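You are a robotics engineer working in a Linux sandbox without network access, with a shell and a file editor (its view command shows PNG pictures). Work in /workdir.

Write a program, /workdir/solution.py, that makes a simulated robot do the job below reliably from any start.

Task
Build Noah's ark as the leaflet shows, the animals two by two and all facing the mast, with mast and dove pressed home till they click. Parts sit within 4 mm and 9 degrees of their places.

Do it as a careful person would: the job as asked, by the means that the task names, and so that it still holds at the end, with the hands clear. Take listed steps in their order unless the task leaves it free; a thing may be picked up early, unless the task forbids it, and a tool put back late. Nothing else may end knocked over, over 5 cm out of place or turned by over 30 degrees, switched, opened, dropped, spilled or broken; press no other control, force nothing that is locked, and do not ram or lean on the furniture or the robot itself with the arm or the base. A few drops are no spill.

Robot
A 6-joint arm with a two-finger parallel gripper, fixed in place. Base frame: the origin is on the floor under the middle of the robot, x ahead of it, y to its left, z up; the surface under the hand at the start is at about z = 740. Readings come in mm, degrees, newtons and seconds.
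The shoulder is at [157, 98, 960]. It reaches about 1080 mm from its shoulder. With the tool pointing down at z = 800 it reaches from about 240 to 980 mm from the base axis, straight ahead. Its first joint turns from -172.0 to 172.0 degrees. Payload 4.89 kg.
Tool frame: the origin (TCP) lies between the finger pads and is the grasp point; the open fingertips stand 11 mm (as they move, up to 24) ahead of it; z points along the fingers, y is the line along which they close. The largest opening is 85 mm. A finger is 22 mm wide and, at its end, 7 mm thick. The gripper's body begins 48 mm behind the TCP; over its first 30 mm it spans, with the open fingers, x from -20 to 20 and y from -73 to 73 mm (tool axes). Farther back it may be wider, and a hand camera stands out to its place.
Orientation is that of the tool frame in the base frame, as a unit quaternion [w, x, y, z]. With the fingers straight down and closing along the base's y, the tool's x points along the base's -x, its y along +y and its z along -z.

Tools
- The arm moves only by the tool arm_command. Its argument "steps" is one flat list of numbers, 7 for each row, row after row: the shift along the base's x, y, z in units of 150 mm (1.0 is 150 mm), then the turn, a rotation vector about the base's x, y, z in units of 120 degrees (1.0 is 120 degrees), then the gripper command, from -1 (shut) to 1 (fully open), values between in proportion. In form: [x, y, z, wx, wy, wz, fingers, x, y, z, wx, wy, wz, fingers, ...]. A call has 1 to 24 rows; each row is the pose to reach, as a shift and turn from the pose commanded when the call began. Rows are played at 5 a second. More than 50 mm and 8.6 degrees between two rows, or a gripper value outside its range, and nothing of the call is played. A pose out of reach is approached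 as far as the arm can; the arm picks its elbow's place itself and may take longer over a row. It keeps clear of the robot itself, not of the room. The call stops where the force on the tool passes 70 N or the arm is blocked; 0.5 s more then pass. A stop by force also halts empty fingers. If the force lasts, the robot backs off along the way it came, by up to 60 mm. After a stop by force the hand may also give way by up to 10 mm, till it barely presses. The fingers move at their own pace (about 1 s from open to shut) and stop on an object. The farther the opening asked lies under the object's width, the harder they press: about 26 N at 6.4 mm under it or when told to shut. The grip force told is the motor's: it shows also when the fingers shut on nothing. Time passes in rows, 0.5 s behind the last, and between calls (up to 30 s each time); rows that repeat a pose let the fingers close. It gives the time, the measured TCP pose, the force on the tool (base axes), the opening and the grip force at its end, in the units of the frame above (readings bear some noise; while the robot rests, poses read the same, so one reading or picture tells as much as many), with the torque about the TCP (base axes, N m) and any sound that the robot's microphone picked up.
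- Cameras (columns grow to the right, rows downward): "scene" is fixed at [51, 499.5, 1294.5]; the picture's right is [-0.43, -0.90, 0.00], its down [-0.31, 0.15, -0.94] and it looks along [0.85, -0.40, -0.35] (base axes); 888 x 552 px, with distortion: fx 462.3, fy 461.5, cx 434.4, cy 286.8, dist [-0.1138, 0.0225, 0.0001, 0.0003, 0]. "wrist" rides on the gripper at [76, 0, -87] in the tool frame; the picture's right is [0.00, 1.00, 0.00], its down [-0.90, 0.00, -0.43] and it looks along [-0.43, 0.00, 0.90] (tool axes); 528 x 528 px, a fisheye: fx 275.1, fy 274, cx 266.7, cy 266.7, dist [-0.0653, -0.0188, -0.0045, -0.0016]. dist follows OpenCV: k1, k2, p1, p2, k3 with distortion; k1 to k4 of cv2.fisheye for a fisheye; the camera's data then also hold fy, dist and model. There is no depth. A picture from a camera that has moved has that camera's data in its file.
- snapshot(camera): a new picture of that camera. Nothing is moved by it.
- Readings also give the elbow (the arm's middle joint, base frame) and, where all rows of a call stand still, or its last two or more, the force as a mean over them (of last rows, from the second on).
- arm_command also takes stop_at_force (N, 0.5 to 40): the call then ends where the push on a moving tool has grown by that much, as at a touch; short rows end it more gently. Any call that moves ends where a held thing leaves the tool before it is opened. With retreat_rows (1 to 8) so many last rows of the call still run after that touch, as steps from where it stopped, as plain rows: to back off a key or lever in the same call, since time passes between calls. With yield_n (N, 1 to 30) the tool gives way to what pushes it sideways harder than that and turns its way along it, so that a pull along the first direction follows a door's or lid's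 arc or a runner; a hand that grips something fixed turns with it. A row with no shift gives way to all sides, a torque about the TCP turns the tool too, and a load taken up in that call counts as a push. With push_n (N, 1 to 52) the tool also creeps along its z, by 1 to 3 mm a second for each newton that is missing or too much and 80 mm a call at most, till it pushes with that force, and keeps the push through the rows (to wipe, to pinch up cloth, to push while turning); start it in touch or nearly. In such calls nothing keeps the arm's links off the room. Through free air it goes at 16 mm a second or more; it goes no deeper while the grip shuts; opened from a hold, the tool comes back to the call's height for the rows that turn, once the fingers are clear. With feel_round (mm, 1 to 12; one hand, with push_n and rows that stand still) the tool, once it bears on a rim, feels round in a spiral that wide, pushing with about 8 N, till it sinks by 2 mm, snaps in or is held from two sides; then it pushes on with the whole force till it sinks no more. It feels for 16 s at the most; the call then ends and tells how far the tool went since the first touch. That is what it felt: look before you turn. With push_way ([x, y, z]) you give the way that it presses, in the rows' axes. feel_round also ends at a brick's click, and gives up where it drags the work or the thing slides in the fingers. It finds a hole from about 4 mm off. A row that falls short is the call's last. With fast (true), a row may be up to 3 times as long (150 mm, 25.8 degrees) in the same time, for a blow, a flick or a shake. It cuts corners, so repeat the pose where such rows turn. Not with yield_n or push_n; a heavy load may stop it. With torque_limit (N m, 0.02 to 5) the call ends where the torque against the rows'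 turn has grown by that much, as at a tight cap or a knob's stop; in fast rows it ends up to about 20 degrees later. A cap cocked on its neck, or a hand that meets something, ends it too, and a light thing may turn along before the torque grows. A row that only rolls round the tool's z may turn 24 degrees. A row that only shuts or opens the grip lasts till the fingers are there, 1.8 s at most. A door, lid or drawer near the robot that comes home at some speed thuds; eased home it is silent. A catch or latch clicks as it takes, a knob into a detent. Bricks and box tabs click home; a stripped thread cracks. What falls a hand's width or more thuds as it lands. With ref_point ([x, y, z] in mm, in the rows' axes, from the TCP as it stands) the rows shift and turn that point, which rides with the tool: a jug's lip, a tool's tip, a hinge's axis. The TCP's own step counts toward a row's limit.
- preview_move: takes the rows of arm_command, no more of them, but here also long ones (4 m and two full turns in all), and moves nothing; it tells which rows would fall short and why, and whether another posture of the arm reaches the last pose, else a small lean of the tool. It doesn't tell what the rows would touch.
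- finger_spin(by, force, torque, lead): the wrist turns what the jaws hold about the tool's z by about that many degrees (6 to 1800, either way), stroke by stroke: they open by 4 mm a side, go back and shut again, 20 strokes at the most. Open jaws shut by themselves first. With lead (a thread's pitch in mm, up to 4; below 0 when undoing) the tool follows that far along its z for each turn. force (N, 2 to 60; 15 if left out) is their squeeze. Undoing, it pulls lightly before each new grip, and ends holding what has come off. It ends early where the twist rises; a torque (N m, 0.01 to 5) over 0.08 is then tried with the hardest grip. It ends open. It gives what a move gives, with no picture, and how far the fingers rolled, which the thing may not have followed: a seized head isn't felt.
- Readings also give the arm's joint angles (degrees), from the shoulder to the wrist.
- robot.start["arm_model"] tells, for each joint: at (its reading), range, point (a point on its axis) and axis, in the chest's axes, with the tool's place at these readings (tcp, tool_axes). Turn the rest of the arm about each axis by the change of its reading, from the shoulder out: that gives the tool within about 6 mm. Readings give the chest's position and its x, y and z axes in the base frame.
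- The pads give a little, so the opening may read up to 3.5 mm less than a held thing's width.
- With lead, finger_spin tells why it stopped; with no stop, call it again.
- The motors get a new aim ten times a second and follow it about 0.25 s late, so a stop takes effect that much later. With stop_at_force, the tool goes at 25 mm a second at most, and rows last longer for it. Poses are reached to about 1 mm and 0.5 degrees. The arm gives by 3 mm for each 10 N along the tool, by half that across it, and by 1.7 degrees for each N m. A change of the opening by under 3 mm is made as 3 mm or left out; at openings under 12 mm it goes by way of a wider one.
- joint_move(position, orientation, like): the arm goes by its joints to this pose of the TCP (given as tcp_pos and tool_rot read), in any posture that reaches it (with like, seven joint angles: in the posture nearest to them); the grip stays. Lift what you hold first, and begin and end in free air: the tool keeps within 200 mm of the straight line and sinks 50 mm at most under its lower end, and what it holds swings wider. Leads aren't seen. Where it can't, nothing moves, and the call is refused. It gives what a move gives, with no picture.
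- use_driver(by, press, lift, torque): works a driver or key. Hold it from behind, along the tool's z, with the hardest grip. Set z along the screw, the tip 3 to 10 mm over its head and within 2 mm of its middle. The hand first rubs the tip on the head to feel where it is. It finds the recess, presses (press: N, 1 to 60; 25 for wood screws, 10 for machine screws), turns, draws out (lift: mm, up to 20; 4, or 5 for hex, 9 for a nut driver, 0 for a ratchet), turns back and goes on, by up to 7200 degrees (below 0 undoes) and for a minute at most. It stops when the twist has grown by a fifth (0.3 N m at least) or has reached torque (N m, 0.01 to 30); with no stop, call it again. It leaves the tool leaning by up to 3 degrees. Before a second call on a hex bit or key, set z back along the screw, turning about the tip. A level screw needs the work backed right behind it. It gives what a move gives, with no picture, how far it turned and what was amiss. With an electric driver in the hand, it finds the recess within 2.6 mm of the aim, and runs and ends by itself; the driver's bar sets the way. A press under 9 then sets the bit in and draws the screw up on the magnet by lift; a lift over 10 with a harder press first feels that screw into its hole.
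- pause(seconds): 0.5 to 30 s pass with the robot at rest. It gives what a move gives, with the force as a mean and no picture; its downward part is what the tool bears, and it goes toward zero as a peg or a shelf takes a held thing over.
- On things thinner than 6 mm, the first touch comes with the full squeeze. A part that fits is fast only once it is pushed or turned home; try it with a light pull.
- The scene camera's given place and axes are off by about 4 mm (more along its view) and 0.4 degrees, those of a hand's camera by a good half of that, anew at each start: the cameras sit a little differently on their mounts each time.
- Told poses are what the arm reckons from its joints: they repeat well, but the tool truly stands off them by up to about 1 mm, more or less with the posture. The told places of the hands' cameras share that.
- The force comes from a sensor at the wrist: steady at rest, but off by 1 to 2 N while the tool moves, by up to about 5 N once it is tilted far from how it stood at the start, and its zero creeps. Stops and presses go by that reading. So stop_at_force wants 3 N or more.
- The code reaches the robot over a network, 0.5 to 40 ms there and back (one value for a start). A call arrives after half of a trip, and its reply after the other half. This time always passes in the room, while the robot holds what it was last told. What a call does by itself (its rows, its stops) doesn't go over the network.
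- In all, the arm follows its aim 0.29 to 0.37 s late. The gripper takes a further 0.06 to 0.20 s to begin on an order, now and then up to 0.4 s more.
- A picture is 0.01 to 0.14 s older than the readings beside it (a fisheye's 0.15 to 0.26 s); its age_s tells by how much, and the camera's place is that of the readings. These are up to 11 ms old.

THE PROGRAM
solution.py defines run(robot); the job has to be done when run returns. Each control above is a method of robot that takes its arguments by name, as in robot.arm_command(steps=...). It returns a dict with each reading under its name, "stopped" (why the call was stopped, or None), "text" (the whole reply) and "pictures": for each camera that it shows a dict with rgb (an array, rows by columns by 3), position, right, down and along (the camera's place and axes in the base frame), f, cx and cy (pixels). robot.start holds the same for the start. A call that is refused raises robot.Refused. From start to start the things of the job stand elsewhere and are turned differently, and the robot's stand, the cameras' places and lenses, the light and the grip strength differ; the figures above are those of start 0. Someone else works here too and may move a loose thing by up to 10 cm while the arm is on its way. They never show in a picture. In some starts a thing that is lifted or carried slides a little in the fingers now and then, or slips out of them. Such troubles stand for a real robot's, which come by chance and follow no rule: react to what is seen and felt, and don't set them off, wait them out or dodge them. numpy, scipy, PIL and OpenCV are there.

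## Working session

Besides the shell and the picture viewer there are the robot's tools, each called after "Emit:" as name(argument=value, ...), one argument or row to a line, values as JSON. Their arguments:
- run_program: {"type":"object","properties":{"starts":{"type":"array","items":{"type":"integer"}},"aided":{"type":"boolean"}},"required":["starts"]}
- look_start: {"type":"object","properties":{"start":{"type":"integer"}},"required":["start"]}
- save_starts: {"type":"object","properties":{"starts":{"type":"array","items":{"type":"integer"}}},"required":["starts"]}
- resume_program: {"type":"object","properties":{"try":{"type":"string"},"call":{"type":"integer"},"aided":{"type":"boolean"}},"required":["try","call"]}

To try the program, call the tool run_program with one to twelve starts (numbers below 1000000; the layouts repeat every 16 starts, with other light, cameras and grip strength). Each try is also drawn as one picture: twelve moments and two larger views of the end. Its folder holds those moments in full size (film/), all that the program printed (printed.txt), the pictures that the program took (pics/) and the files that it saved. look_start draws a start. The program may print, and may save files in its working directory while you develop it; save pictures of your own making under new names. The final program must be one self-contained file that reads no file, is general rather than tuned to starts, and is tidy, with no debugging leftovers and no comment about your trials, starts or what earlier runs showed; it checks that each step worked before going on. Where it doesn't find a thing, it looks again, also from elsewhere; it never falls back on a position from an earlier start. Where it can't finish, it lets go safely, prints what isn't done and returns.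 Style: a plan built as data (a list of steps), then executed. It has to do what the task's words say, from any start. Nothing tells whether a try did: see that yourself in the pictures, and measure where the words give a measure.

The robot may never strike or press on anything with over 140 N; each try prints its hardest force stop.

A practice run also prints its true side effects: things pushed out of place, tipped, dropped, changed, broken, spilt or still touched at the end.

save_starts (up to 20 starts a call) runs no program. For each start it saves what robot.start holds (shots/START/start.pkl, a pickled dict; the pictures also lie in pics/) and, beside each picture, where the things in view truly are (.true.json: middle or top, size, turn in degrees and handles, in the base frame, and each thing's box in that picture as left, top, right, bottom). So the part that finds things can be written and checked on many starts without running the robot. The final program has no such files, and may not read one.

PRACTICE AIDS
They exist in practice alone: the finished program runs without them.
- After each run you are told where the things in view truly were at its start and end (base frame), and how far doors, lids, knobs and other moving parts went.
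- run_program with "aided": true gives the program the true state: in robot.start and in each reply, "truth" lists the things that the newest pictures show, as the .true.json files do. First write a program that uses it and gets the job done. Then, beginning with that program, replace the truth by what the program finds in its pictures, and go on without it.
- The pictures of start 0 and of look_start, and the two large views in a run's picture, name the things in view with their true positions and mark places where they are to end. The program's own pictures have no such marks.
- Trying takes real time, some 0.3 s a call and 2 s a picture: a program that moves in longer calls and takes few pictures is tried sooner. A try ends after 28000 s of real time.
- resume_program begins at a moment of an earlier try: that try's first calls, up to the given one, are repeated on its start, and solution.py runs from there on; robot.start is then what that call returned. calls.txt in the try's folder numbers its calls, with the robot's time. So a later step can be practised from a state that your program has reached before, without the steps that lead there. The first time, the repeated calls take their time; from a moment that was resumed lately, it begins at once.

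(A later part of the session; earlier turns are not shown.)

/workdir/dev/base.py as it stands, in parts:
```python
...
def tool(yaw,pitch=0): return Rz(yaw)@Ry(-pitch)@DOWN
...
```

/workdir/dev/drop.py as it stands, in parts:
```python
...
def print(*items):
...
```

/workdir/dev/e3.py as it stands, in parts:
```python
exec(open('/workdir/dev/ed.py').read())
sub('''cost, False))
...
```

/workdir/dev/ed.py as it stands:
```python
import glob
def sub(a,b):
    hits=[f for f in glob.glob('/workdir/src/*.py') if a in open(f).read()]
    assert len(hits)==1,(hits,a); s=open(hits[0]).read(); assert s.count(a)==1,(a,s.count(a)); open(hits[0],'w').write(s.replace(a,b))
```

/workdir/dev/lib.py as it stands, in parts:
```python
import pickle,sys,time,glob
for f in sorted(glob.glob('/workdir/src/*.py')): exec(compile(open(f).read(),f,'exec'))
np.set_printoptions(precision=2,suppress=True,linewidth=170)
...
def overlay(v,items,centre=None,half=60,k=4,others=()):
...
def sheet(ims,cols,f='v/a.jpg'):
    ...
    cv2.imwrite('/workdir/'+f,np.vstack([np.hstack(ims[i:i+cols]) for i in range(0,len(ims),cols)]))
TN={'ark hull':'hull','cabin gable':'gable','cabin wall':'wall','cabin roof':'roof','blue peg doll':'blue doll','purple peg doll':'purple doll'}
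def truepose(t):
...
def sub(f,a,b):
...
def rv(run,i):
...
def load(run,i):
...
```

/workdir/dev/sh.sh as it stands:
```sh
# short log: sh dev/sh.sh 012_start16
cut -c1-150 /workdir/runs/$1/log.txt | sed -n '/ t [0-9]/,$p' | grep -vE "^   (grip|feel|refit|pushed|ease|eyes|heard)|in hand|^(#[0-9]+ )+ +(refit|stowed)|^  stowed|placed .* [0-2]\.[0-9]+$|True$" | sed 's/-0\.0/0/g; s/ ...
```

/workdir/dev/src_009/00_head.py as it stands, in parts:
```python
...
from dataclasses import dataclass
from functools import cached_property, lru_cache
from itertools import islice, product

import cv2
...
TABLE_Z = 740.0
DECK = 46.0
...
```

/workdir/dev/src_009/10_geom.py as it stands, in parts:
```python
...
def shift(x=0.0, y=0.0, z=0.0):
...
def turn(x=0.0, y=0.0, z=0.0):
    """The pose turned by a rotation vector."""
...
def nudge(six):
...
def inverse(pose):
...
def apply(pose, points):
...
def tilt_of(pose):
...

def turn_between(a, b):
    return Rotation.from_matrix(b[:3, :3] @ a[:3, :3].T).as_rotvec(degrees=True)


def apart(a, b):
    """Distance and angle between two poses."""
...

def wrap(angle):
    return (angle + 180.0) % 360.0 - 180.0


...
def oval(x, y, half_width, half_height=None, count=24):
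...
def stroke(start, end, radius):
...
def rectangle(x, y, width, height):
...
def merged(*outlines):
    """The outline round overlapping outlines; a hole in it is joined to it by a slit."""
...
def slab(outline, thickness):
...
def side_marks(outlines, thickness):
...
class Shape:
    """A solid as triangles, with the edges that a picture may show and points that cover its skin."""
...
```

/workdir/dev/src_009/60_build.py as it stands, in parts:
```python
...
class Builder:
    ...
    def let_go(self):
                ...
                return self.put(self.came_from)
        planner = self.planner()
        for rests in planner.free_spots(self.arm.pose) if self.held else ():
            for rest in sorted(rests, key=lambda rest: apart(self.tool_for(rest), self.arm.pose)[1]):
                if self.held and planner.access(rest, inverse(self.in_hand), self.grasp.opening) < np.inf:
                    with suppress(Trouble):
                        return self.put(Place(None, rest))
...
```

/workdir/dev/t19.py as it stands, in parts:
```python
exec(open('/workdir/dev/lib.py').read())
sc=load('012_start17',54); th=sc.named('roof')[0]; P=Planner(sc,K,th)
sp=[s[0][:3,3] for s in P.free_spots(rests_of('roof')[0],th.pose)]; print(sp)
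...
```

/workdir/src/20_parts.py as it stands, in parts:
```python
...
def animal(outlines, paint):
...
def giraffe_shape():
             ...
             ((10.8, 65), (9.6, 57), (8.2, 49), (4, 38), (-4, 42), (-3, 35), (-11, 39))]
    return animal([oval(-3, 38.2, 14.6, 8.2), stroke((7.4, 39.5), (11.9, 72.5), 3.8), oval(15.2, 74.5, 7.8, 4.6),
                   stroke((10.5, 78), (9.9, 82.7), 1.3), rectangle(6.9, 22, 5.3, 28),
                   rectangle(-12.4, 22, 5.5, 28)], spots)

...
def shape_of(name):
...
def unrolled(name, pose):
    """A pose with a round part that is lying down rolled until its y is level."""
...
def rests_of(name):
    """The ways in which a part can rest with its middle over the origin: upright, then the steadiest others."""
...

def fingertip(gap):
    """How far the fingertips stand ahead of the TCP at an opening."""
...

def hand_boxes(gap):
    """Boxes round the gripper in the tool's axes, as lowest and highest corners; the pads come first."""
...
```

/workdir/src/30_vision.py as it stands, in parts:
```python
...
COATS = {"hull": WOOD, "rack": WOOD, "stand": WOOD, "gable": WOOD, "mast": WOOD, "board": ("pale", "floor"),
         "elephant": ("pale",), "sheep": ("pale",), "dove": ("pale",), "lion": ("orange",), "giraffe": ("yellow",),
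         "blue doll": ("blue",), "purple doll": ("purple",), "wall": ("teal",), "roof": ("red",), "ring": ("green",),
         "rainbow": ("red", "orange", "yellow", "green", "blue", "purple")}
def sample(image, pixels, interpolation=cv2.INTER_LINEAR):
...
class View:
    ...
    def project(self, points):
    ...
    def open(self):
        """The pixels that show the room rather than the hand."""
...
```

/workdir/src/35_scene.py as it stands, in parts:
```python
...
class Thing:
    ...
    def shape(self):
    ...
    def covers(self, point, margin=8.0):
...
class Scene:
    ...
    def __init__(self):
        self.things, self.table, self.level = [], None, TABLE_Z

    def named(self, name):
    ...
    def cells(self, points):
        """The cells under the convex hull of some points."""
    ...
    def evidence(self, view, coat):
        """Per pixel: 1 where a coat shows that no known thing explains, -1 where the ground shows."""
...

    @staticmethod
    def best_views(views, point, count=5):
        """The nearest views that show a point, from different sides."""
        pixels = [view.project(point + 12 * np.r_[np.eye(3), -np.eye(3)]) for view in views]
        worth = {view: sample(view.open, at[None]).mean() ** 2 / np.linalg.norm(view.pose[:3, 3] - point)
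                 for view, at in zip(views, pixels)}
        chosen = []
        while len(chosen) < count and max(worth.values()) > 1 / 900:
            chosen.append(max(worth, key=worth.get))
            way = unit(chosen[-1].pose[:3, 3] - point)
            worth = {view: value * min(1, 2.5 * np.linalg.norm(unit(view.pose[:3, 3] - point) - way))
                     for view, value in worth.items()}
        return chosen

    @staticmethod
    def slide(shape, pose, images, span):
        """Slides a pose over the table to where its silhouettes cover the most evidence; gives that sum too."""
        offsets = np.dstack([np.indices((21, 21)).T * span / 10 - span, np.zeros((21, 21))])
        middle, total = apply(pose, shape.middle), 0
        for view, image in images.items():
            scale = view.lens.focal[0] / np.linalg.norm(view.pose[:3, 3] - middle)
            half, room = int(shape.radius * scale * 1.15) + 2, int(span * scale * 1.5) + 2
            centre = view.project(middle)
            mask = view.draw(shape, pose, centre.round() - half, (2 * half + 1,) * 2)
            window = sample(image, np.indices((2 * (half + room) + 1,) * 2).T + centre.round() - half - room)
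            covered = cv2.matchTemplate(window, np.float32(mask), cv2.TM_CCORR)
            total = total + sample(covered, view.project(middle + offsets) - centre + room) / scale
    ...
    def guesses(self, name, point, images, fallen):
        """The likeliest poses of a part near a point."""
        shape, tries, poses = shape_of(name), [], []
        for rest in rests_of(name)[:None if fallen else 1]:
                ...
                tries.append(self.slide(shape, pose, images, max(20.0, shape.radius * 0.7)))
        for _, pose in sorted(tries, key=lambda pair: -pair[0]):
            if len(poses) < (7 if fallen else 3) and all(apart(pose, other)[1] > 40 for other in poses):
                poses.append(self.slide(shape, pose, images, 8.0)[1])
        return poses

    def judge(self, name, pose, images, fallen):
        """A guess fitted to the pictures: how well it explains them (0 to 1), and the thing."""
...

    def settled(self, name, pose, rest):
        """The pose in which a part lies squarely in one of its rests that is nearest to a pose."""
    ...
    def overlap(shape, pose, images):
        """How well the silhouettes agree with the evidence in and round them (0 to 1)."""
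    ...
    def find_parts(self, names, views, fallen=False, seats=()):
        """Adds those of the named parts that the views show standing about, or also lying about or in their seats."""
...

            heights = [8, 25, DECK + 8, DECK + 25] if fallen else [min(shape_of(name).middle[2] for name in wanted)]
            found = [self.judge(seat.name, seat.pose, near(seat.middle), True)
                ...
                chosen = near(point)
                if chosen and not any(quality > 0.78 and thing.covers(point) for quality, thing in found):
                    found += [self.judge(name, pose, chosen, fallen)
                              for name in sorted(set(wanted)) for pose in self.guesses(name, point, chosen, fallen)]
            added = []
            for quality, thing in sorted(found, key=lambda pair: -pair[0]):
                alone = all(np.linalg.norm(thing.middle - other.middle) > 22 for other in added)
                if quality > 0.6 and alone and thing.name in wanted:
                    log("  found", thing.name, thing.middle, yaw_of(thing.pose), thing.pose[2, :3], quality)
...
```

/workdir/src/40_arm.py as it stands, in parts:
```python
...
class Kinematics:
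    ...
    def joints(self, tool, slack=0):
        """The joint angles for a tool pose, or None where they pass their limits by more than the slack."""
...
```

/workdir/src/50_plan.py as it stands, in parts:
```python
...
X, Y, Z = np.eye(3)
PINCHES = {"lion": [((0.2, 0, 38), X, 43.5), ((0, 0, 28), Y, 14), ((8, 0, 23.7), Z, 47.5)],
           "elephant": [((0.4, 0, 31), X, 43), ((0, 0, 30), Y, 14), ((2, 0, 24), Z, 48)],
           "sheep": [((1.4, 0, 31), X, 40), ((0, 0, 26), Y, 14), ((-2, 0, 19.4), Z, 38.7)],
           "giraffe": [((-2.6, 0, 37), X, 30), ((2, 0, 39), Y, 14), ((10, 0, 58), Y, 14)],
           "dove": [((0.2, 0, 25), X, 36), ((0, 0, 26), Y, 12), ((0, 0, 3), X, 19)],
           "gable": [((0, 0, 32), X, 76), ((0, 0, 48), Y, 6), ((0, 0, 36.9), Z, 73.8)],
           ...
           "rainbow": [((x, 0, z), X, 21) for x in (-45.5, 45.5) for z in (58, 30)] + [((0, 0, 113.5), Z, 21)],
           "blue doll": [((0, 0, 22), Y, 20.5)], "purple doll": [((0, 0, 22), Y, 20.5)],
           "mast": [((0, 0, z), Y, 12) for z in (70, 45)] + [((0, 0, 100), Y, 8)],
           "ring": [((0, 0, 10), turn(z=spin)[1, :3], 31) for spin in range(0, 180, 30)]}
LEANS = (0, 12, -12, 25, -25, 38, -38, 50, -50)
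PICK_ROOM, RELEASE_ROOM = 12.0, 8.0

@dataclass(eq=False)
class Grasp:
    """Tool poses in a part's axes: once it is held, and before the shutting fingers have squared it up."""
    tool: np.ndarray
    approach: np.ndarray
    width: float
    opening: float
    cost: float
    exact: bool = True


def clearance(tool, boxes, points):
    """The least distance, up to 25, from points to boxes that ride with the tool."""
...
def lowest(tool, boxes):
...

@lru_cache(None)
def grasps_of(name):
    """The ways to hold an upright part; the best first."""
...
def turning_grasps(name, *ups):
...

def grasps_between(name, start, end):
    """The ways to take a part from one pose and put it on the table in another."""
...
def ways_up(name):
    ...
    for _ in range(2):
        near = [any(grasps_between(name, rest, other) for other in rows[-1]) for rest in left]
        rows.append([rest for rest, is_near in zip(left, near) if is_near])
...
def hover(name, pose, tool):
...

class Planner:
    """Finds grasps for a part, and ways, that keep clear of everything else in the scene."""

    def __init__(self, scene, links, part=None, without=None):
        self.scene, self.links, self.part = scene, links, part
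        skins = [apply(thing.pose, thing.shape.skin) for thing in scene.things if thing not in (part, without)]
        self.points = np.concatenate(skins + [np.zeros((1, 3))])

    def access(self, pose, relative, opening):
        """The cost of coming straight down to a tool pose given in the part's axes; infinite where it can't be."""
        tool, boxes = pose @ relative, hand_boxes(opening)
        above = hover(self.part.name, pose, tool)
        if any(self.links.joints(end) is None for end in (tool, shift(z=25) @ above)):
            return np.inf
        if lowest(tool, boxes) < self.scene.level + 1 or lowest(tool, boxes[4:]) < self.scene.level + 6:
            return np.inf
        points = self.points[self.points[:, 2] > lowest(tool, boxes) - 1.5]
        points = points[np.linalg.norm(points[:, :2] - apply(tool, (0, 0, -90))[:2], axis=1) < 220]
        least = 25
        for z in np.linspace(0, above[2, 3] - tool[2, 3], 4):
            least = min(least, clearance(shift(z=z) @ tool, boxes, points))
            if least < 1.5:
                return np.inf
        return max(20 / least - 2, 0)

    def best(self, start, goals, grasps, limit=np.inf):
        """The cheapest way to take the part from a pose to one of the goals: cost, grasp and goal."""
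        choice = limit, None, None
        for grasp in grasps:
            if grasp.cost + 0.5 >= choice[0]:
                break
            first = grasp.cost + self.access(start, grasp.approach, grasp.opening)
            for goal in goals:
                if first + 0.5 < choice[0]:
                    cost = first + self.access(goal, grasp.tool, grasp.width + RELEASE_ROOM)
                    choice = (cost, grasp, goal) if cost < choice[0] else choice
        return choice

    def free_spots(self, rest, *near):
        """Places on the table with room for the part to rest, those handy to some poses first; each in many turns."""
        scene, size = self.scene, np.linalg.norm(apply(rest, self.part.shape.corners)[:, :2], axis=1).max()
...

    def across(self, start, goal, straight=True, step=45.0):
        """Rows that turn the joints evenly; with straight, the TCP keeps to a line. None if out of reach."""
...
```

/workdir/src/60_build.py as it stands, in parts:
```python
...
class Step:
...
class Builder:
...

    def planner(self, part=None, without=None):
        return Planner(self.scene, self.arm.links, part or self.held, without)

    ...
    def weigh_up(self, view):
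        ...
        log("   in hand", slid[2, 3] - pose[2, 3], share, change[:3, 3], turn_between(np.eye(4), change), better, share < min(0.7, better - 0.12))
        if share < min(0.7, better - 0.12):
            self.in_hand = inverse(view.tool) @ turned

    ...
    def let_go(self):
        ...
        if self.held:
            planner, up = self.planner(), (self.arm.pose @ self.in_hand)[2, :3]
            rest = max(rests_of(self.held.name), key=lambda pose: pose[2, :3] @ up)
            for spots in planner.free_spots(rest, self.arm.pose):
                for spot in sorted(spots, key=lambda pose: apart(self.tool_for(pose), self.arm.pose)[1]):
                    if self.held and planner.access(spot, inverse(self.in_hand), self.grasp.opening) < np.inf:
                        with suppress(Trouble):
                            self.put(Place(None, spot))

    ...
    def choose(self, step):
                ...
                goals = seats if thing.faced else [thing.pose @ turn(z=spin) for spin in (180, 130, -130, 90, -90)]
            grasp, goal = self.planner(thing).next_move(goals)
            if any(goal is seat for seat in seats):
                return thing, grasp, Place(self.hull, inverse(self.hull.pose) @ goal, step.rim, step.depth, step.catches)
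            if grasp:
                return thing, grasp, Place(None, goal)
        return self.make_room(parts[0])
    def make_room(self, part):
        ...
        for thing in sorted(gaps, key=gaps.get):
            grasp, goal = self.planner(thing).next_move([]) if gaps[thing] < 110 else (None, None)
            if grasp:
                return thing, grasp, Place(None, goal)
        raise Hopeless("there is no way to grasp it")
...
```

View /workdir/v/a.jpg

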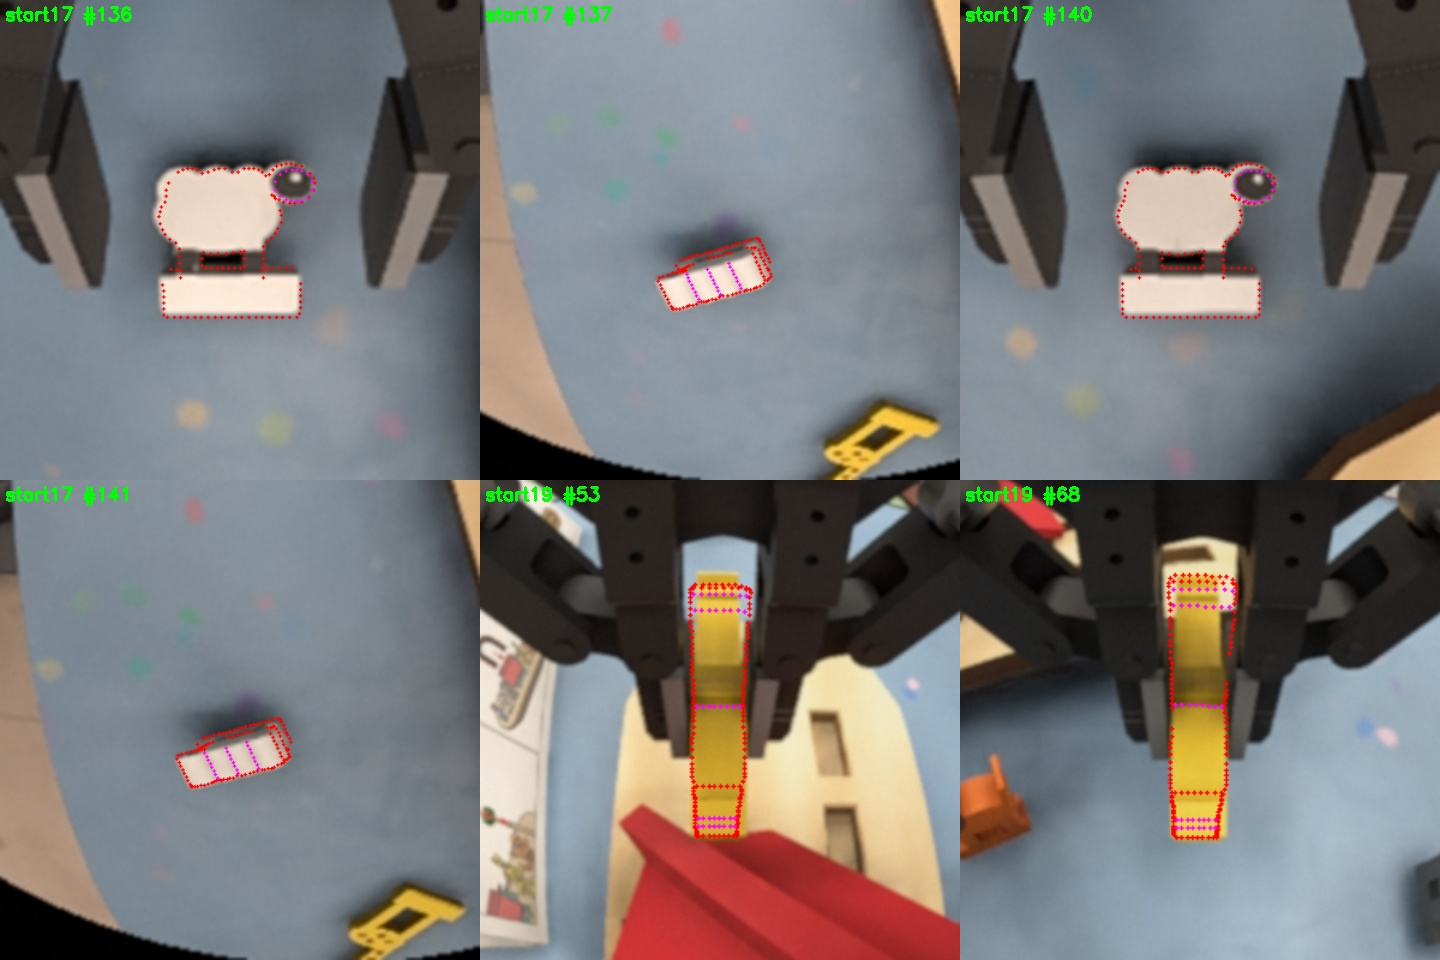

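```bash
cd /workdir && cp -r src dev/src_012 && cat > /tmp/e1.py <<'EOF'
exec(open('/workdir/dev/ed.py').read())
s=open('/workdir/src/50_plan.py').read()
a=s.index('class Planner:'); b=s.index('    def across(')
new='''class Planner:
    """Finds grasps for a part, and ways, that keep clear of everything else in the scene."""

    def __init__(self, scene, links, part=None):
        self.scene, self.links, self.part = scene, links, part
        self.others = [thing for thing in scene.things if thing is not part]
        self.points = np.concatenate([apply(thing.pose, thing.shape.skin) for thing in self.others] + [[(0, 0, 0)]])
        self.known_access, self.known_spots, self.known_routes = {}, {}, {}

    def access(self, pose, relative, opening):
        """The cost of coming straight down to a tool pose given in the part's axes; infinite where it can't be."""
        key = pose.tobytes(), relative.tobytes(), opening
        if key not in self.known_access:
            self.known_access[key] = self._access(pose, pose @ relative, hand_boxes(opening))
        return self.known_access[key]

    def _access(self, pose, tool, boxes):
        if self.links.joints(tool) is None or min(lowest(tool, boxes), lowest(tool, boxes[4:]) - 5) < TABLE_Z + 1:
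            return np.inf
        above = hover(self.part.name, pose, tool)
        if self.links.joints(shift(z=25) @ above) is None:
            return np.inf
        points = self.points[self.points[:, 2] > lowest(tool, boxes) - 1.5]
        points = points[(abs(points[:, :2] - apply(tool, (0, 0, -90))[:2]) < 200).all(1)]
        least = 25
        for z in np.linspace(0, above[2, 3] - tool[2, 3], 4):
            least = min(least, clearance(shift(z=z) @ tool, boxes, points))
            if least < 1.5:
                return np.inf
        return max(20 / least - 2, 0)

    def best(self, start, goals, grasps):
        """The cheapest move from a pose to one of the goals, or None."""
        choice = Move(np.inf, None, None)
        for grasp in grasps:
            if grasp.cost + 0.5 >= choice.cost:
                break
            first = grasp.cost + self.access(start, grasp.approach, grasp.opening)
            for goal in goals:
                if first + 0.5 < choice.cost:
                    cost = first + self.access(goal, grasp.tool, grasp.width + RELEASE_ROOM)
                    choice = Move(cost, grasp, goal) if cost < choice.cost else choice
        return choice if choice.grasp else None

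    def free_spots(self, rest):
        """Poses on the table with room for the part to rest, the handiest first."""
        if rest.tobytes() not in self.known_spots:
            self.known_spots[rest.tobytes()] = [spot for _, spot in sorted(self._spots(rest), key=itemgetter(0))]
        return self.known_spots[rest.tobytes()]

    def _spots(self, rest):
        scene = self.scene
        free = cv2.erode(scene.cells(scene.table.corners), np.ones((13, 13)))
        for thing in self.others:
            free &= 1 - scene.cells(apply(thing.pose, thing.shape.corners))
        gaps = np.uint8((cv2.distanceTransform(free, cv2.DIST_L2, 5) * scene.CELL).clip(0, 60))
        stretch = (abs(np.linalg.norm(scene.GRID - self.links.root[:2], axis=2) - 640) - 120).clip(0)
        for yaw in range(0, 360, 30):
            foot = scene.cells(apply(shift(*scene.GRID[20, 20]) @ turn(z=yaw) @ rest, self.part.shape.corners))
            room = cv2.erode(gaps, foot[:41, :41])
            cost = np.where((room > 10) & (stretch < 260), stretch / 4 - room, np.inf)
            for _ in range(7):
                if cost.min() < np.inf:
                    row, column = np.unravel_index(cost.argmin(), cost.shape)
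                    spot = shift(*scene.GRID[row, column], TABLE_Z) @ turn(z=yaw) @ rest
                    yield cost.min() + apart(spot, self.part.pose)[0] / 10, spot
                    cv2.circle(cost, (int(column), int(row)), 14, np.inf, -1)

    def grasps(self, start, end=None):
        """The grasps for a move to a pose on the table, or else to a place that calls for an exact hold."""
        name, upright = self.part.name, tilt_of(start) < 30
        if end is None or (self.part.holder and start is self.part.pose):
            return [grasp for grasp in grasps_of(name) if grasp.exact and upright]
        if upright and tilt_of(end) < 1:
            return grasps_of(name)
        return turning_grasps(name, up_of(start), up_of(end))

    def routes(self, start, goals, count):
        """The first moves of ways to get from a pose to a goal in so many moves, each with the cost of all."""
        if count == 1:
            yield from filter(None, [self.best(start, goals, self.grasps(start))])
        for rest in chain(*ways_up(self.part.name)[:count - 1]):
            for spot in self.free_spots(rest):
                move, key = self.best(start, [spot], self.grasps(start, rest)), (spot.tobytes(), count)
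                if move and key not in self.known_routes:
                    self.known_routes[key] = next(self.routes(spot, goals, count - 1), None)
                if move and self.known_routes[key]:
                    yield Move(move.cost + self.known_routes[key].cost, move.grasp, spot)

    def next_move(self, goals):
        """The first of the fewest moves that bring the part to one of the goals, or None."""
        for count in range(1, 6):
            moves = list(islice(self.routes(self.part.pose, goals, count), 8))
            if moves:
                return min(moves, key=attrgetter("cost"))
        return None

    def move_away(self, point):
        """A move that takes the part, lying as it does, away from a point, or None."""
        start = self.part.pose
        rest = rest_near(self.part.name, start)
        spots = [spot for spot in self.free_spots(rest) if np.linalg.norm(spot[:3, 3] - point) > 190]
        return self.best(start, spots, self.grasps(start, rest))

'''
open('/workdir/src/50_plan.py','w').write(s[:a]+new+s[b:])
s=open('/workdir/src/50_plan.py').read()
a=s.index('def grasps_between('); b=s.index('@lru_cache(None)\ndef ways_up')
open('/workdir/src/50_plan.py','w').write(s[:a]+s[b:])
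sub("near = [any(grasps_between(name, rest, other) for other in rows[-1]) for rest in left]","near = [any(turning_grasps(name, up_of(rest), up_of(other)) for other in rows[-1]) for rest in left]")
sub('''def clearance(tool''','''@dataclass
class Move:
    """A part taken with a grasp and put in a pose."""
    cost: float
    grasp: Grasp
    pose: np.ndarray


def clearance(tool''')
sub('''def turn_between(''','''def up_of(pose):
    """Which way is up in a pose's own axes."""
    return tuple(pose[2, :3].round(3))


def turn_between(''')
sub('''def fingertip(gap)''','''def rest_near(name, pose):
    return max(rests_of(name), key=lambda rest: rest[2, :3] @ unrolled(name, pose)[2, :3])


def fingertip(gap)''')
sub("from itertools import islice, product\n","from itertools import chain, islice, product\nfrom operator import attrgetter, itemgetter\n")
sub('''def hand_boxes(gap):''','''@lru_cache(None)
def hand_boxes(gap):''')
# pinches
sub('''"lion": [((0.2, 0, 38), X, 43.5),''','''"lion": [((0.2, 0, 38), (0.99, 0, -0.14), 43.5),''')
sub('''"elephant": [((0.4, 0, 31), X, 43),''','''"elephant": [((0.2, 0, 33), X, 42.5),''')
sub('''"sheep": [((1.4, 0, 31), X, 40),''','''"sheep": [((1.2, 0, 30.8), (0.96, 0, 0.28), 41.5),''')
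sub('''((10, 0, 58), Y, 14)]''','''((10, 0, 58), Y, 10)]''')
sub('''           "blue doll": [((0, 0, 22), Y, 20.5)], "purple doll": [((0, 0, 22), Y, 20.5)],''',
'''           "blue doll": [((0, 0, 22), Y, 20.5), ((0, 0, 44.5), Y, 19), ((0, 0, 6), Y, 20.5), ((0, 0, 27), Z, 54)],''')
sub('''LEANS = (0''','''PINCHES["purple doll"] = PINCHES["blue doll"]
LEANS = (0''')
sub('''    return animal([oval(-3, 38.2, 14.6, 8.2), stroke((7.4, 39.5), (11.9, 72.5), 3.8), oval(15.2, 74.5, 7.8, 4.6),
                   stroke((10.5, 78), (9.9, 82.7), 1.3), rectangle(6.9, 22, 5.3, 28),
                   rectangle(-12.4, 22, 5.5, 28)], spots)''','''    neck = merged(stroke((7.4, 39.5), (11.9, 72.5), 3.8), oval(15.2, 74.5, 7.8, 4.6), stroke((10.5, 78), (9.9, 82.7), 1.3))
    body = animal([oval(-3, 38.2, 14.6, 8.2), rectangle(6.9, 22, 5.3, 28), rectangle(-12.4, 22, 5.5, 28)], spots[3:])
    return Shape(body.faces + slab(neck, 10), body.marks + side_marks(spots[:3], 10))''')
# builder
sub('''    def planner(self, part=None, without=None):
        return Planner(self.scene, self.arm.links, part or self.held, without)''','''    def planner(self, part=None):
        return Planner(self.scene, self.arm.links, part or self.held)''')
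sub('''            planner, up = self.planner(), (self.arm.pose @ self.in_hand)[2, :3]
            rest = max(rests_of(self.held.name), key=lambda pose: pose[2, :3] @ up)
            for spots in planner.free_spots(rest, self.arm.pose):
                for spot in sorted(spots, key=lambda pose: apart(self.tool_for(pose), self.arm.pose)[1]):
                    if self.held and planner.access(spot, inverse(self.in_hand), self.grasp.opening) < np.inf:
                        with suppress(Trouble):
                            self.put(Place(None, spot))''','''            planner = self.planner()
            for spot in planner.free_spots(rest_near(self.held.name, self.arm.pose @ self.in_hand)):
                if self.held and planner.access(spot, inverse(self.in_hand), self.grasp.opening) < np.inf:
                    with suppress(Trouble):
                        self.put(Place(None, spot))''')
sub('''            grasp, goal = self.planner(thing).next_move(goals)
            if any(goal is seat for seat in seats):
                return thing, grasp, Place(self.hull, inverse(self.hull.pose) @ goal, step.rim, step.depth, step.catches)
            if grasp:
                return thing, grasp, Place(None, goal)''','''            move = self.planner(thing).next_move(goals)
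            if move and any(move.pose is seat for seat in seats):
                seat = inverse(self.hull.pose) @ move.pose
                return thing, move.grasp, Place(self.hull, seat, step.rim, step.depth, step.catches)
            if move:
                return thing, move.grasp, Place(None, move.pose)''')
sub('''            grasp, goal = self.planner(thing).next_move([]) if gaps[thing] < 110 else (None, None)
            if grasp:
                return thing, grasp, Place(None, goal)''','''            move = gaps[thing] < 140 and self.planner(thing).move_away(part.middle)
            if move:
                return thing, move.grasp, Place(None, move.pose)''')
sub("        if share < min(0.7, better - 0.12):\n","        if share + 0.12 < better and share < 0.7 < better:\n")
import re,glob
for f in glob.glob('/workdir/src/*.py'):
    s=open(f).read(); s=s.replace("self.things, self.table, self.level = [], None, TABLE_Z","self.things, self.table = [], None")
    s=re.sub(r'(self\.scene|self|scene)\.level','TABLE_Z',s); open(f,'w').write(s)
EOF
python /tmp/e1.py && cat > dev/t20.py <<'EOF'
# plan chains offline: run view name
exec(open('/workdir/dev/lib.py').read())
def chainplan(run,i,name,k=None):
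    sc=load(run,i); hull=sc.things[0]
    for th in [t for t in sc.named(name) if t.holder is not hull]:
        st=[s for s in PLAN if s.part==name][sum(t.holder is hull for t in sc.named(name))]; seats=st.seats(hull.pose); out=[]; p0=th.pose
        for n in range(7):
            t=time.time(); m=Planner(sc,K,th).next_move(seats)
            out.append(f"({time.time()-t:.1f}s "+(f"w{m.grasp.width} c{m.grasp.cost:.0f}/{m.cost:.0f} {m.pose[:2,3].round()} up{m.pose[2,:3].round()})" if m else "NONE)"))
            if not m or any(m.pose is s for s in seats): break
            th.pose,th.holder=m.pose,None
        print(run,name,p0[:3,3].round(),p0[2,:3].round(1),*out); th.pose=p0
if __name__=='__main__':
    a=sys.argv[1:]
    cases=[(a[i],int(a[i+1]),a[i+2].replace('_',' ')) for i in range(0,len(a),3)] or [('012_start17',54,'roof'),('012_start17',59,'giraffe'),('012_start17',145,'sheep'),('012_start17',156,'purple doll'),('012_start19',72,'giraffe'),('012_start19',141,'purple doll'),('012_start16',166,'rainbow'),('012_start18',24,'wall'),('012_start17',43,'wall'),('012_start17',29,'gable')]
    for c in cases: chainplan(*c)
EOF
timeout 550 python dev/t20.py 2>&1 | cut -c1-330
```

```text
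012_start17 roof [1090.  -70.  740.] [ 0. -0.  1.] (1.8s w10 c15/15 [740.   5.] up[0. 0. 1.]) (0.0s w10 c0/0 [768. 187.] up[-0. -0.  1.])
012_start17 giraffe [712. 421. 740.] [0. 0. 1.] (0.3s w14 c0/0 [852. 150.] up[-0. -0.  1.])
012_start17 giraffe [781.  36. 747.] [ 0.  1. -0.] (0.8s w30 c5/15 [563. 211.] up[0. 1. 0.]) (0.1s w30 c8/8 [528. 225.] up[0. 0. 1.]) (0.0s w14 c0/0 [852. 150.] up[-0. -0.  1.])
012_start17 sheep [616.  83. 740.] [ 0. -0.  1.] (0.3s w14 c0/0 [679. 300.] up[-0. -0.  1.])
012_start17 sheep [561. 270. 747.] [ 0. -1.  0.] (0.5s NONE)
012_start17 purple doll [623. 226. 750.] [1. 0. 0.] (0.3s w19 c9/9 [600. 130.] up[0. 0. 1.]) (0.0s w20.5 c0/0 [640. 325.] up[-0. -0.  1.])
012_start19 giraffe [469. 675. 740.] [0. 0. 1.] (36.0s NONE)
012_start19 giraffe [614. 137. 758.] [-1.   0.   0.1] (38.9s NONE)
012_start19 purple doll [559. 295. 750.] [1. 0. 0.] (0.3s w19 c8/9 [585. 170.] up[0. 0. 1.]) (0.0s w20.5 c0/0 [532. 484.] up[ 0. -0.  1.])
012_start16 rainbow [1019. -134.  801.] [ 1.   0.  -0.1] (1.2s NONE)
012_start18 wall [354. 571. 745.] [ 0. -0.  1.] (0.7s w6 c10/15 [390. 710.] up[0. 0. 1.]) (0.0s w6 c0/0 [636. 319.] up[-0. -0.  1.])
012_start17 wall [533. 506. 745.] [ 0. -0.  1.] (0.4s w6 c10/15 [315. 465.] up[0. 0. 1.]) (0.0s w6 c0/0 [784. 207.] up[-0. -0.  1.])
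012_start17 wall [527. 365. 743.] [-0. -1. -0.] (0.3s w39 c14/28 [322. 475.] up[1. 0. 0.]) (0.1s w6 c8/8 [315. 465.] up[0. 0. 1.]) (0.0s w6 c0/0 [784. 207.] up[-0. -0.  1.])
012_start17 gable [546. 124. 798.] [ 0.6 -0.  -0.8] (0.6s w6 c5/14 [698.  10.] up[1. 0. 0.]) (0.1s w6 c7/7 [750.  -5.] up[0. 0. 1.]) (0.0s w6 c0/0 [740. 211.] up[-0.  0.  1.])
```

```bash
cd /workdir && cat > /tmp/e2.py <<'EOF'
exec(open('/workdir/dev/ed.py').read())
sub('''    def settled(self''','''    def tipped(self, quality, thing, images):
        """A doubtful find tried tipped this way and that, since the part may be leaning on something."""
        chance, misses = np.random.default_rng(0), 0
        while misses < 40 and 0.3 < quality < 0.85:
            about = shift(*thing.middle)
            pose = about @ nudge(chance.normal(size=6) * (0, 0, 8, 25, 25, 25)) @ inverse(about) @ thing.pose
            trial = self.judge(thing.name, self.slide(thing.shape, pose, images, 20)[1], images, True)
            misses = 0 if trial[0] > quality + 0.02 else misses + 1
            quality, thing = max((quality, thing), trial, key=itemgetter(0))
        return quality, thing

    def settled(self''')
sub('''                    found += [self.judge(name, pose, chosen, fallen)
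                              for name in sorted(set(wanted)) for pose in self.guesses(name, point, chosen, fallen)]
''','''                    here = [self.judge(name, pose, chosen, fallen)
                            for name in sorted(set(wanted)) for pose in self.guesses(name, point, chosen, fallen)]
                    found += here
                    if fallen and sum(quality > 0.85 for quality, _ in found) < len(wanted):
                        found.append(self.tipped(*max(here, key=itemgetter(0)), chosen))
''')
sub('''        for count in range(1, 6):
''','''        open_goal = any(self.best(goal, [goal], self.grasps(goal)) for goal in goals)
        for count in range(1, 6) if open_goal else ():
''')
EOF
python /tmp/e2.py; cat > dev/t21.py <<'EOF'
# offline fallen find: python dev/t21.py run firstview name ...
exec(open('/workdir/dev/lib.py').read())
a=sys.argv[1:]; ims=[]
for run,i,name in [(a[i],int(a[i+1]),a[i+2].replace('_',' ')) for i in range(0,len(a),3)]:
    vs=[rv(run,i+k) for k in range(3)]; sc=load(run,i+2); n=len(sc.things); t=time.time()
    st=[s for s in PLAN if s.part==name]
    sc.find_parts([name],vs,True,[Thing(name,s.seats(sc.things[0].pose)[0]) for s in st[sum(t.holder is sc.things[0] for t in sc.named(name)):]])
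    tr=[x for x in rv(run,i+2).d['truth'] or [] if TN.get(x['name'],x['name'].split()[-1])==name]
    print(run,name,round(time.time()-t,1),'s truth',[x['centre'] for x in tr])
    for v in vs:
        it=[(t.name,t.pose) for t in sc.things[n:]]
        ims.append(cv2.resize(overlay(v,it,half=100,k=2) if it else overlay(v,[],centre=(264,264),half=264,k=1),(400,400)))
sheet(ims,3)
EOF
grep -n "DROPPED rainbow" -A4 runs/012_start1[69]/log.txt | cut -c1-150; timeout 500 python dev/t21.py 012_start18 31 roof 012_start19 35 roof 2>&1 | cut -c1-200
```

```text
runs/012_start16/log.txt:385:DROPPED rainbow 16 18
runs/012_start16/log.txt-386-LOST rainbow [811.44, 92.47, 841.13]
runs/012_start16/log.txt-387-!! rainbow: it is not in the fingers
runs/012_start16/log.txt-388-#163 #164 #165   stowed rainbow 0.0
runs/012_start16/log.txt-389-  found rainbow [961.67, -110.61, 796.3] 157.65 [1.0, 0.0, -0.08] 0.77
--
runs/012_start19/log.txt:389:DROPPED rainbow 17 20
runs/012_start19/log.txt-390-LOST rainbow [688.27, 375.39, 841.01]
runs/012_start19/log.txt-391-!! rainbow: it is not in the fingers
runs/012_start19/log.txt-392-#187 #188 #189   stowed rainbow 0.0
runs/012_start19/log.txt-393-#190 #191 #192 #193 #194 #195 #196 #197 #198 #199 #200   stowed rainbow 0.14
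  found roof [653.91, 338.08, 805.11] -46.15 [-0.01, -0.27, -0.96] 0.64
012_start18 roof 43.9 s truth [[644.0, 328.0, 849.0]]
  found roof [717.23, 293.02, 770.04] -19.69 [-0.52, -0.03, -0.85] 0.68
012_start19 roof 40.1 s truth [[699.0, 298.0, 838.0]]
```

```bash
cd /workdir && cat > /tmp/e3.py <<'EOF'
exec(open('/workdir/dev/ed.py').read())
f='/workdir/src/35_scene.py'; s=open(f).read()
a=s.index('    def tipped('); b=s.index('    def settled(')
open(f,'w').write(s[:a]+s[b:])
sub('''    def judge(self''','''    @staticmethod
    def leaning_guesses(name, point, images):
        """Poses in any attitude whose silhouettes just fill the evidence near a point, by a narrowing random search."""
        shape, chance, ways, patches = shape_of(name), np.random.default_rng(0), oval(0, 0, 1, count=16).T, []
        for view, image in images.items():
            scale, pixels = view.lens.focal[0] / np.linalg.norm(view.pose[:3, 3] - point), np.indices(image.shape).T
            patch = (image > 0.5) & (np.linalg.norm(pixels - view.project(point), axis=2) < 2 * shape.radius * scale)
            if patch.sum() > 20:
                off = (cv2.distanceTransform(np.uint8(~patch), cv2.DIST_L2, 3) / scale).clip(0, 20) * view.open
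                patches.append((view, scale, off, np.quantile(pixels[patch] @ ways, 0.98, axis=0)))
        skin, poses = chance.permutation(shape.skin)[:100] - shape.middle, np.array([shift(*point)] * 90)
        for spread in np.geomspace(1.5, 0.04, 16) if patches else ():
            spins = Rotation.from_rotvec(chance.normal(0, spread, (90 * 20, 3))).as_matrix().reshape(90, 20, 3, 3)
            trials = poses[:, None].repeat(21, 1)
            trials[:, 1:, :3, :3] = spins @ trials[:, 1:, :3, :3]
            trials[:, 1:, :3, 3] += chance.normal(0, min(spread, 0.6) * shape.radius / 2.5, (90, 20, 3))
            clouds = (skin @ trials[..., :3, :3].swapaxes(2, 3) + trials[..., None, :3, 3]).reshape(-1, len(skin), 3)
            misfit = 0
            for view, scale, off, extent in patches:
                pixels = view.project(np.float32(clouds))
                misfit += 2 * sample(off, pixels).mean(1) + (extent - (pixels @ ways).max(1)).clip(0).mean(1) / scale
            misfit = misfit.reshape(90, 21)
            poses = trials[np.arange(90), misfit.argmin(1)][misfit.min(1).argsort()]
        return distinct(poses @ shift(*-shape.middle), 8)

    def judge(self''')
sub('''        shape, tries, poses = shape_of(name), [], []''','''        shape, tries = shape_of(name), []''')
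sub('''        for _, pose in sorted(tries, key=lambda pair: -pair[0]):
            if len(poses) < (7 if fallen else 3) and all(apart(pose, other)[1] > 40 for other in poses):
                poses.append(self.slide(shape, pose, images, 8.0)[1])
        return poses
''','''        poses = [pose for _, pose in sorted(tries, key=itemgetter(0), reverse=True)]
        return [self.slide(shape, pose, images, 8.0)[1] for pose in distinct(poses, 7 if fallen else 3)]
''')
sub('''def wrap(angle):
    return (angle + 180.0) % 360.0 - 180.0
''','''def distinct(poses, count):
    """The first few of some poses that are clearly turned against each other."""
    kept = []
    for pose in poses:
        if len(kept) < count and all(apart(pose, other)[1] > 40 for other in kept):
            kept.append(pose)
    return kept
''')
sub('''                if chosen and not any(quality > 0.78 and thing.covers(point) for quality, thing in found):
                    here = [self.judge(name, pose, chosen, fallen)
                            for name in sorted(set(wanted)) for pose in self.guesses(name, point, chosen, fallen)]
                    found += here
                    if fallen and sum(quality > 0.85 for quality, _ in found) < len(wanted):
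                        found.append(self.tipped(*max(here, key=itemgetter(0)), chosen))
''','''                for guess in (partial(self.guesses, fallen=fallen), self.leaning_guesses)[:1 + fallen] if chosen else ():
                    if not any(quality > 0.8 and thing.covers(point) for quality, thing in found):
                        found += [self.judge(name, pose, chosen, fallen)
                                  for name in sorted(set(wanted)) for pose in guess(name, point, chosen)]
''')
sub("cached_property, lru_cache","cached_property, lru_cache, partial")
sub("[8, 25, DECK + 8, DECK + 25]","[8, 25, DECK + 8, DECK + 25, DECK + 55]")
EOF
python /tmp/e3.py; grep -n "wrap(" src/*.py; timeout 500 python dev/t21.py 012_start18 31 roof 012_start19 35 roof 012_start16 163 rainbow 012_start19 187 rainbow 2>&1 | cut -c1-200
```

```text
  found roof [644.24, 328.38, 850.0] 133.22 [-0.02, -0.31, 0.95] 0.94
012_start18 roof 7.4 s truth [[644.0, 328.0, 849.0]]
  found roof [698.88, 298.04, 838.7] 160.92 [0.53, -0.02, 0.85] 0.95
012_start19 roof 6.2 s truth [[699.0, 298.0, 838.0]]
  found rainbow [961.67, -110.61, 796.3] 157.65 [1.0, 0.0, -0.08] 0.77
012_start16 rainbow 9.2 s truth []
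012_start19 rainbow 31.9 s truth []
```

View /workdir/v/a.jpg

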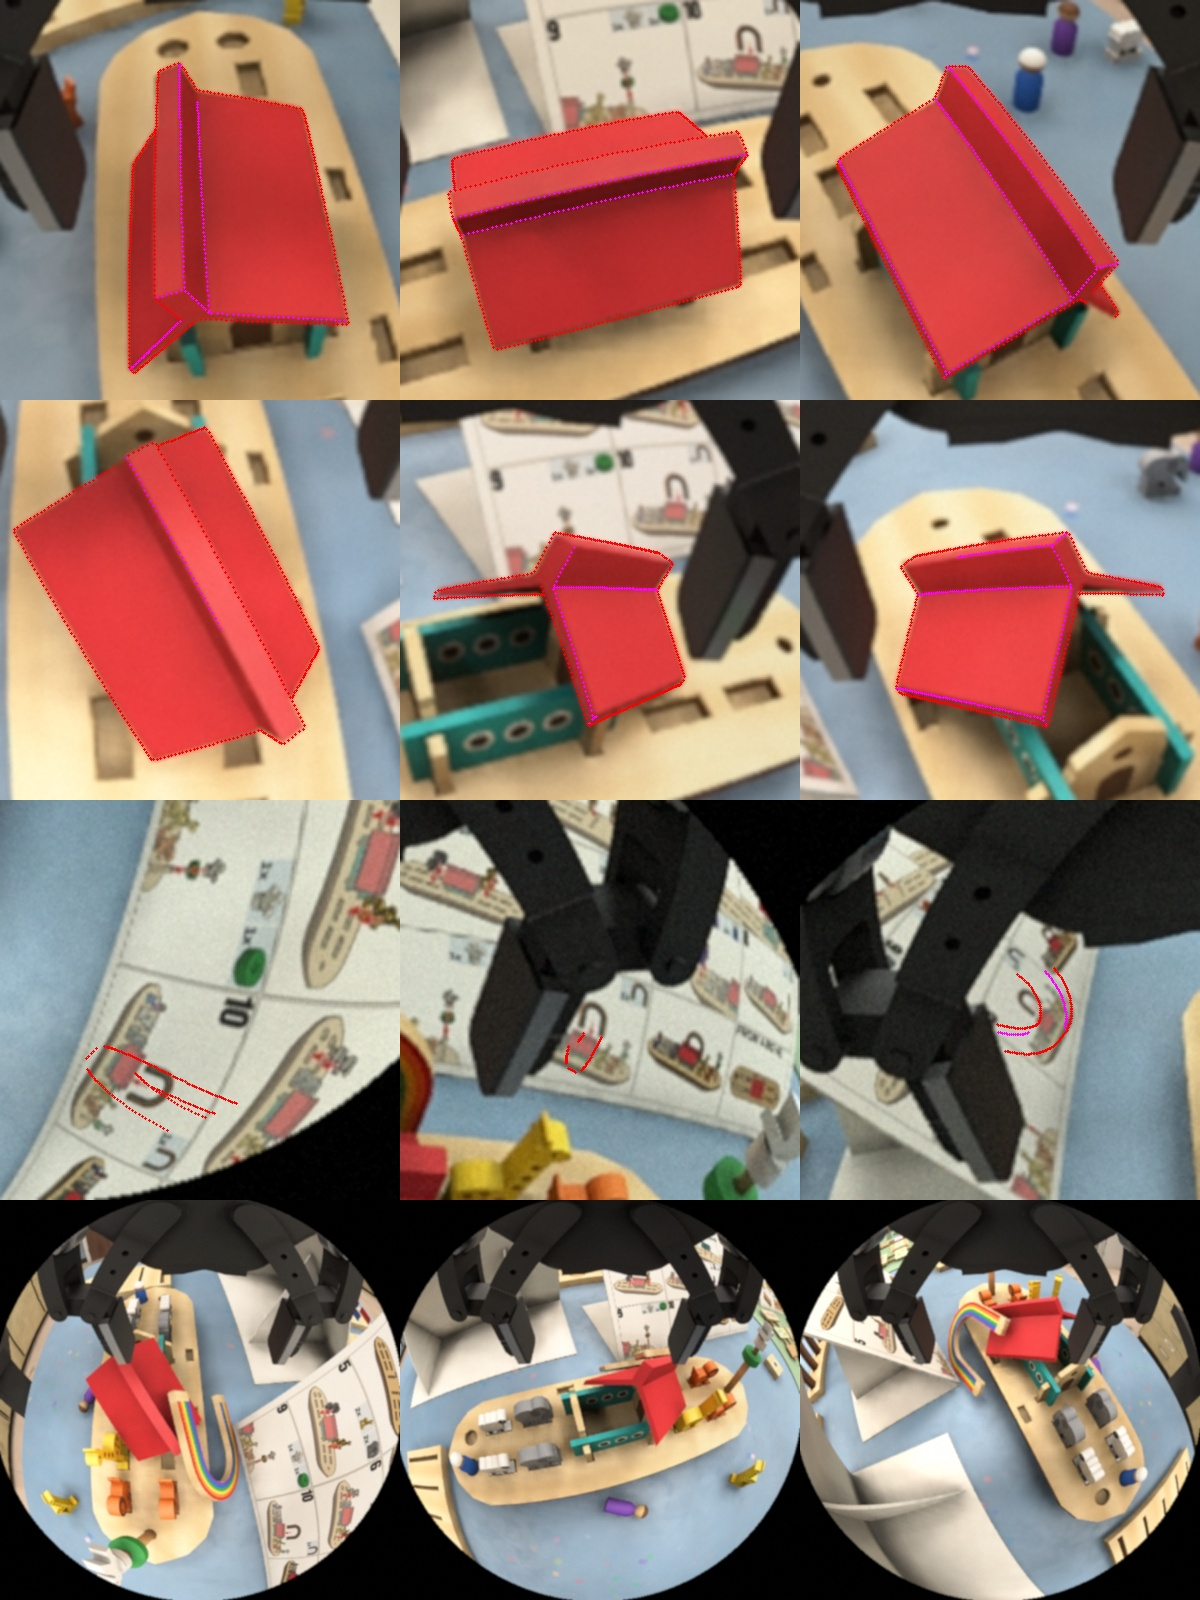

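```bash
cd /workdir && cat > /tmp/t.py <<'EOF'
exec(open('/workdir/dev/lib.py').read())
ims=[]
for run,i in (('012_start16',163),('012_start19',187)):
    vs=[rv(run,i+k) for k in range(3)]; sc=load(run,i+2)
    images={v:sc.evidence(v,COATS['rainbow'])*v.open for v in vs}
    seat=PLAN[-1].seats(sc.things[0].pose)[0]
    q,t=sc.judge('rainbow',seat,images,True); print(q,sc.overlap(t.shape,t.pose,images),apart(seat,t.pose))
    if run.endswith('16'):
        for v in vs: ims.append(cv2.resize(overlay(v,[('rainbow',t.pose)],centre=(264,264),half=264,k=1),(440,440)))
    for v in vs: ims.append(cv2.resize(cv2.cvtColor(np.uint8((images[v][::-1,::-1]+1)*127),cv2.COLOR_GRAY2BGR),(440,440)))
    print([(x['name'],x['centre']) for x in vs[2].d['truth'] if 'rain' in x['name']])
sheet(ims,3)
EOF
timeout 100 python /tmp/t.py
```

```text
0.43132308 0.46803832 (4.461684667011949, 1.1516454790646025)
[]
0.20008147 0.09723971 (10.028086044676707, 1.501844600879318)
[]
```

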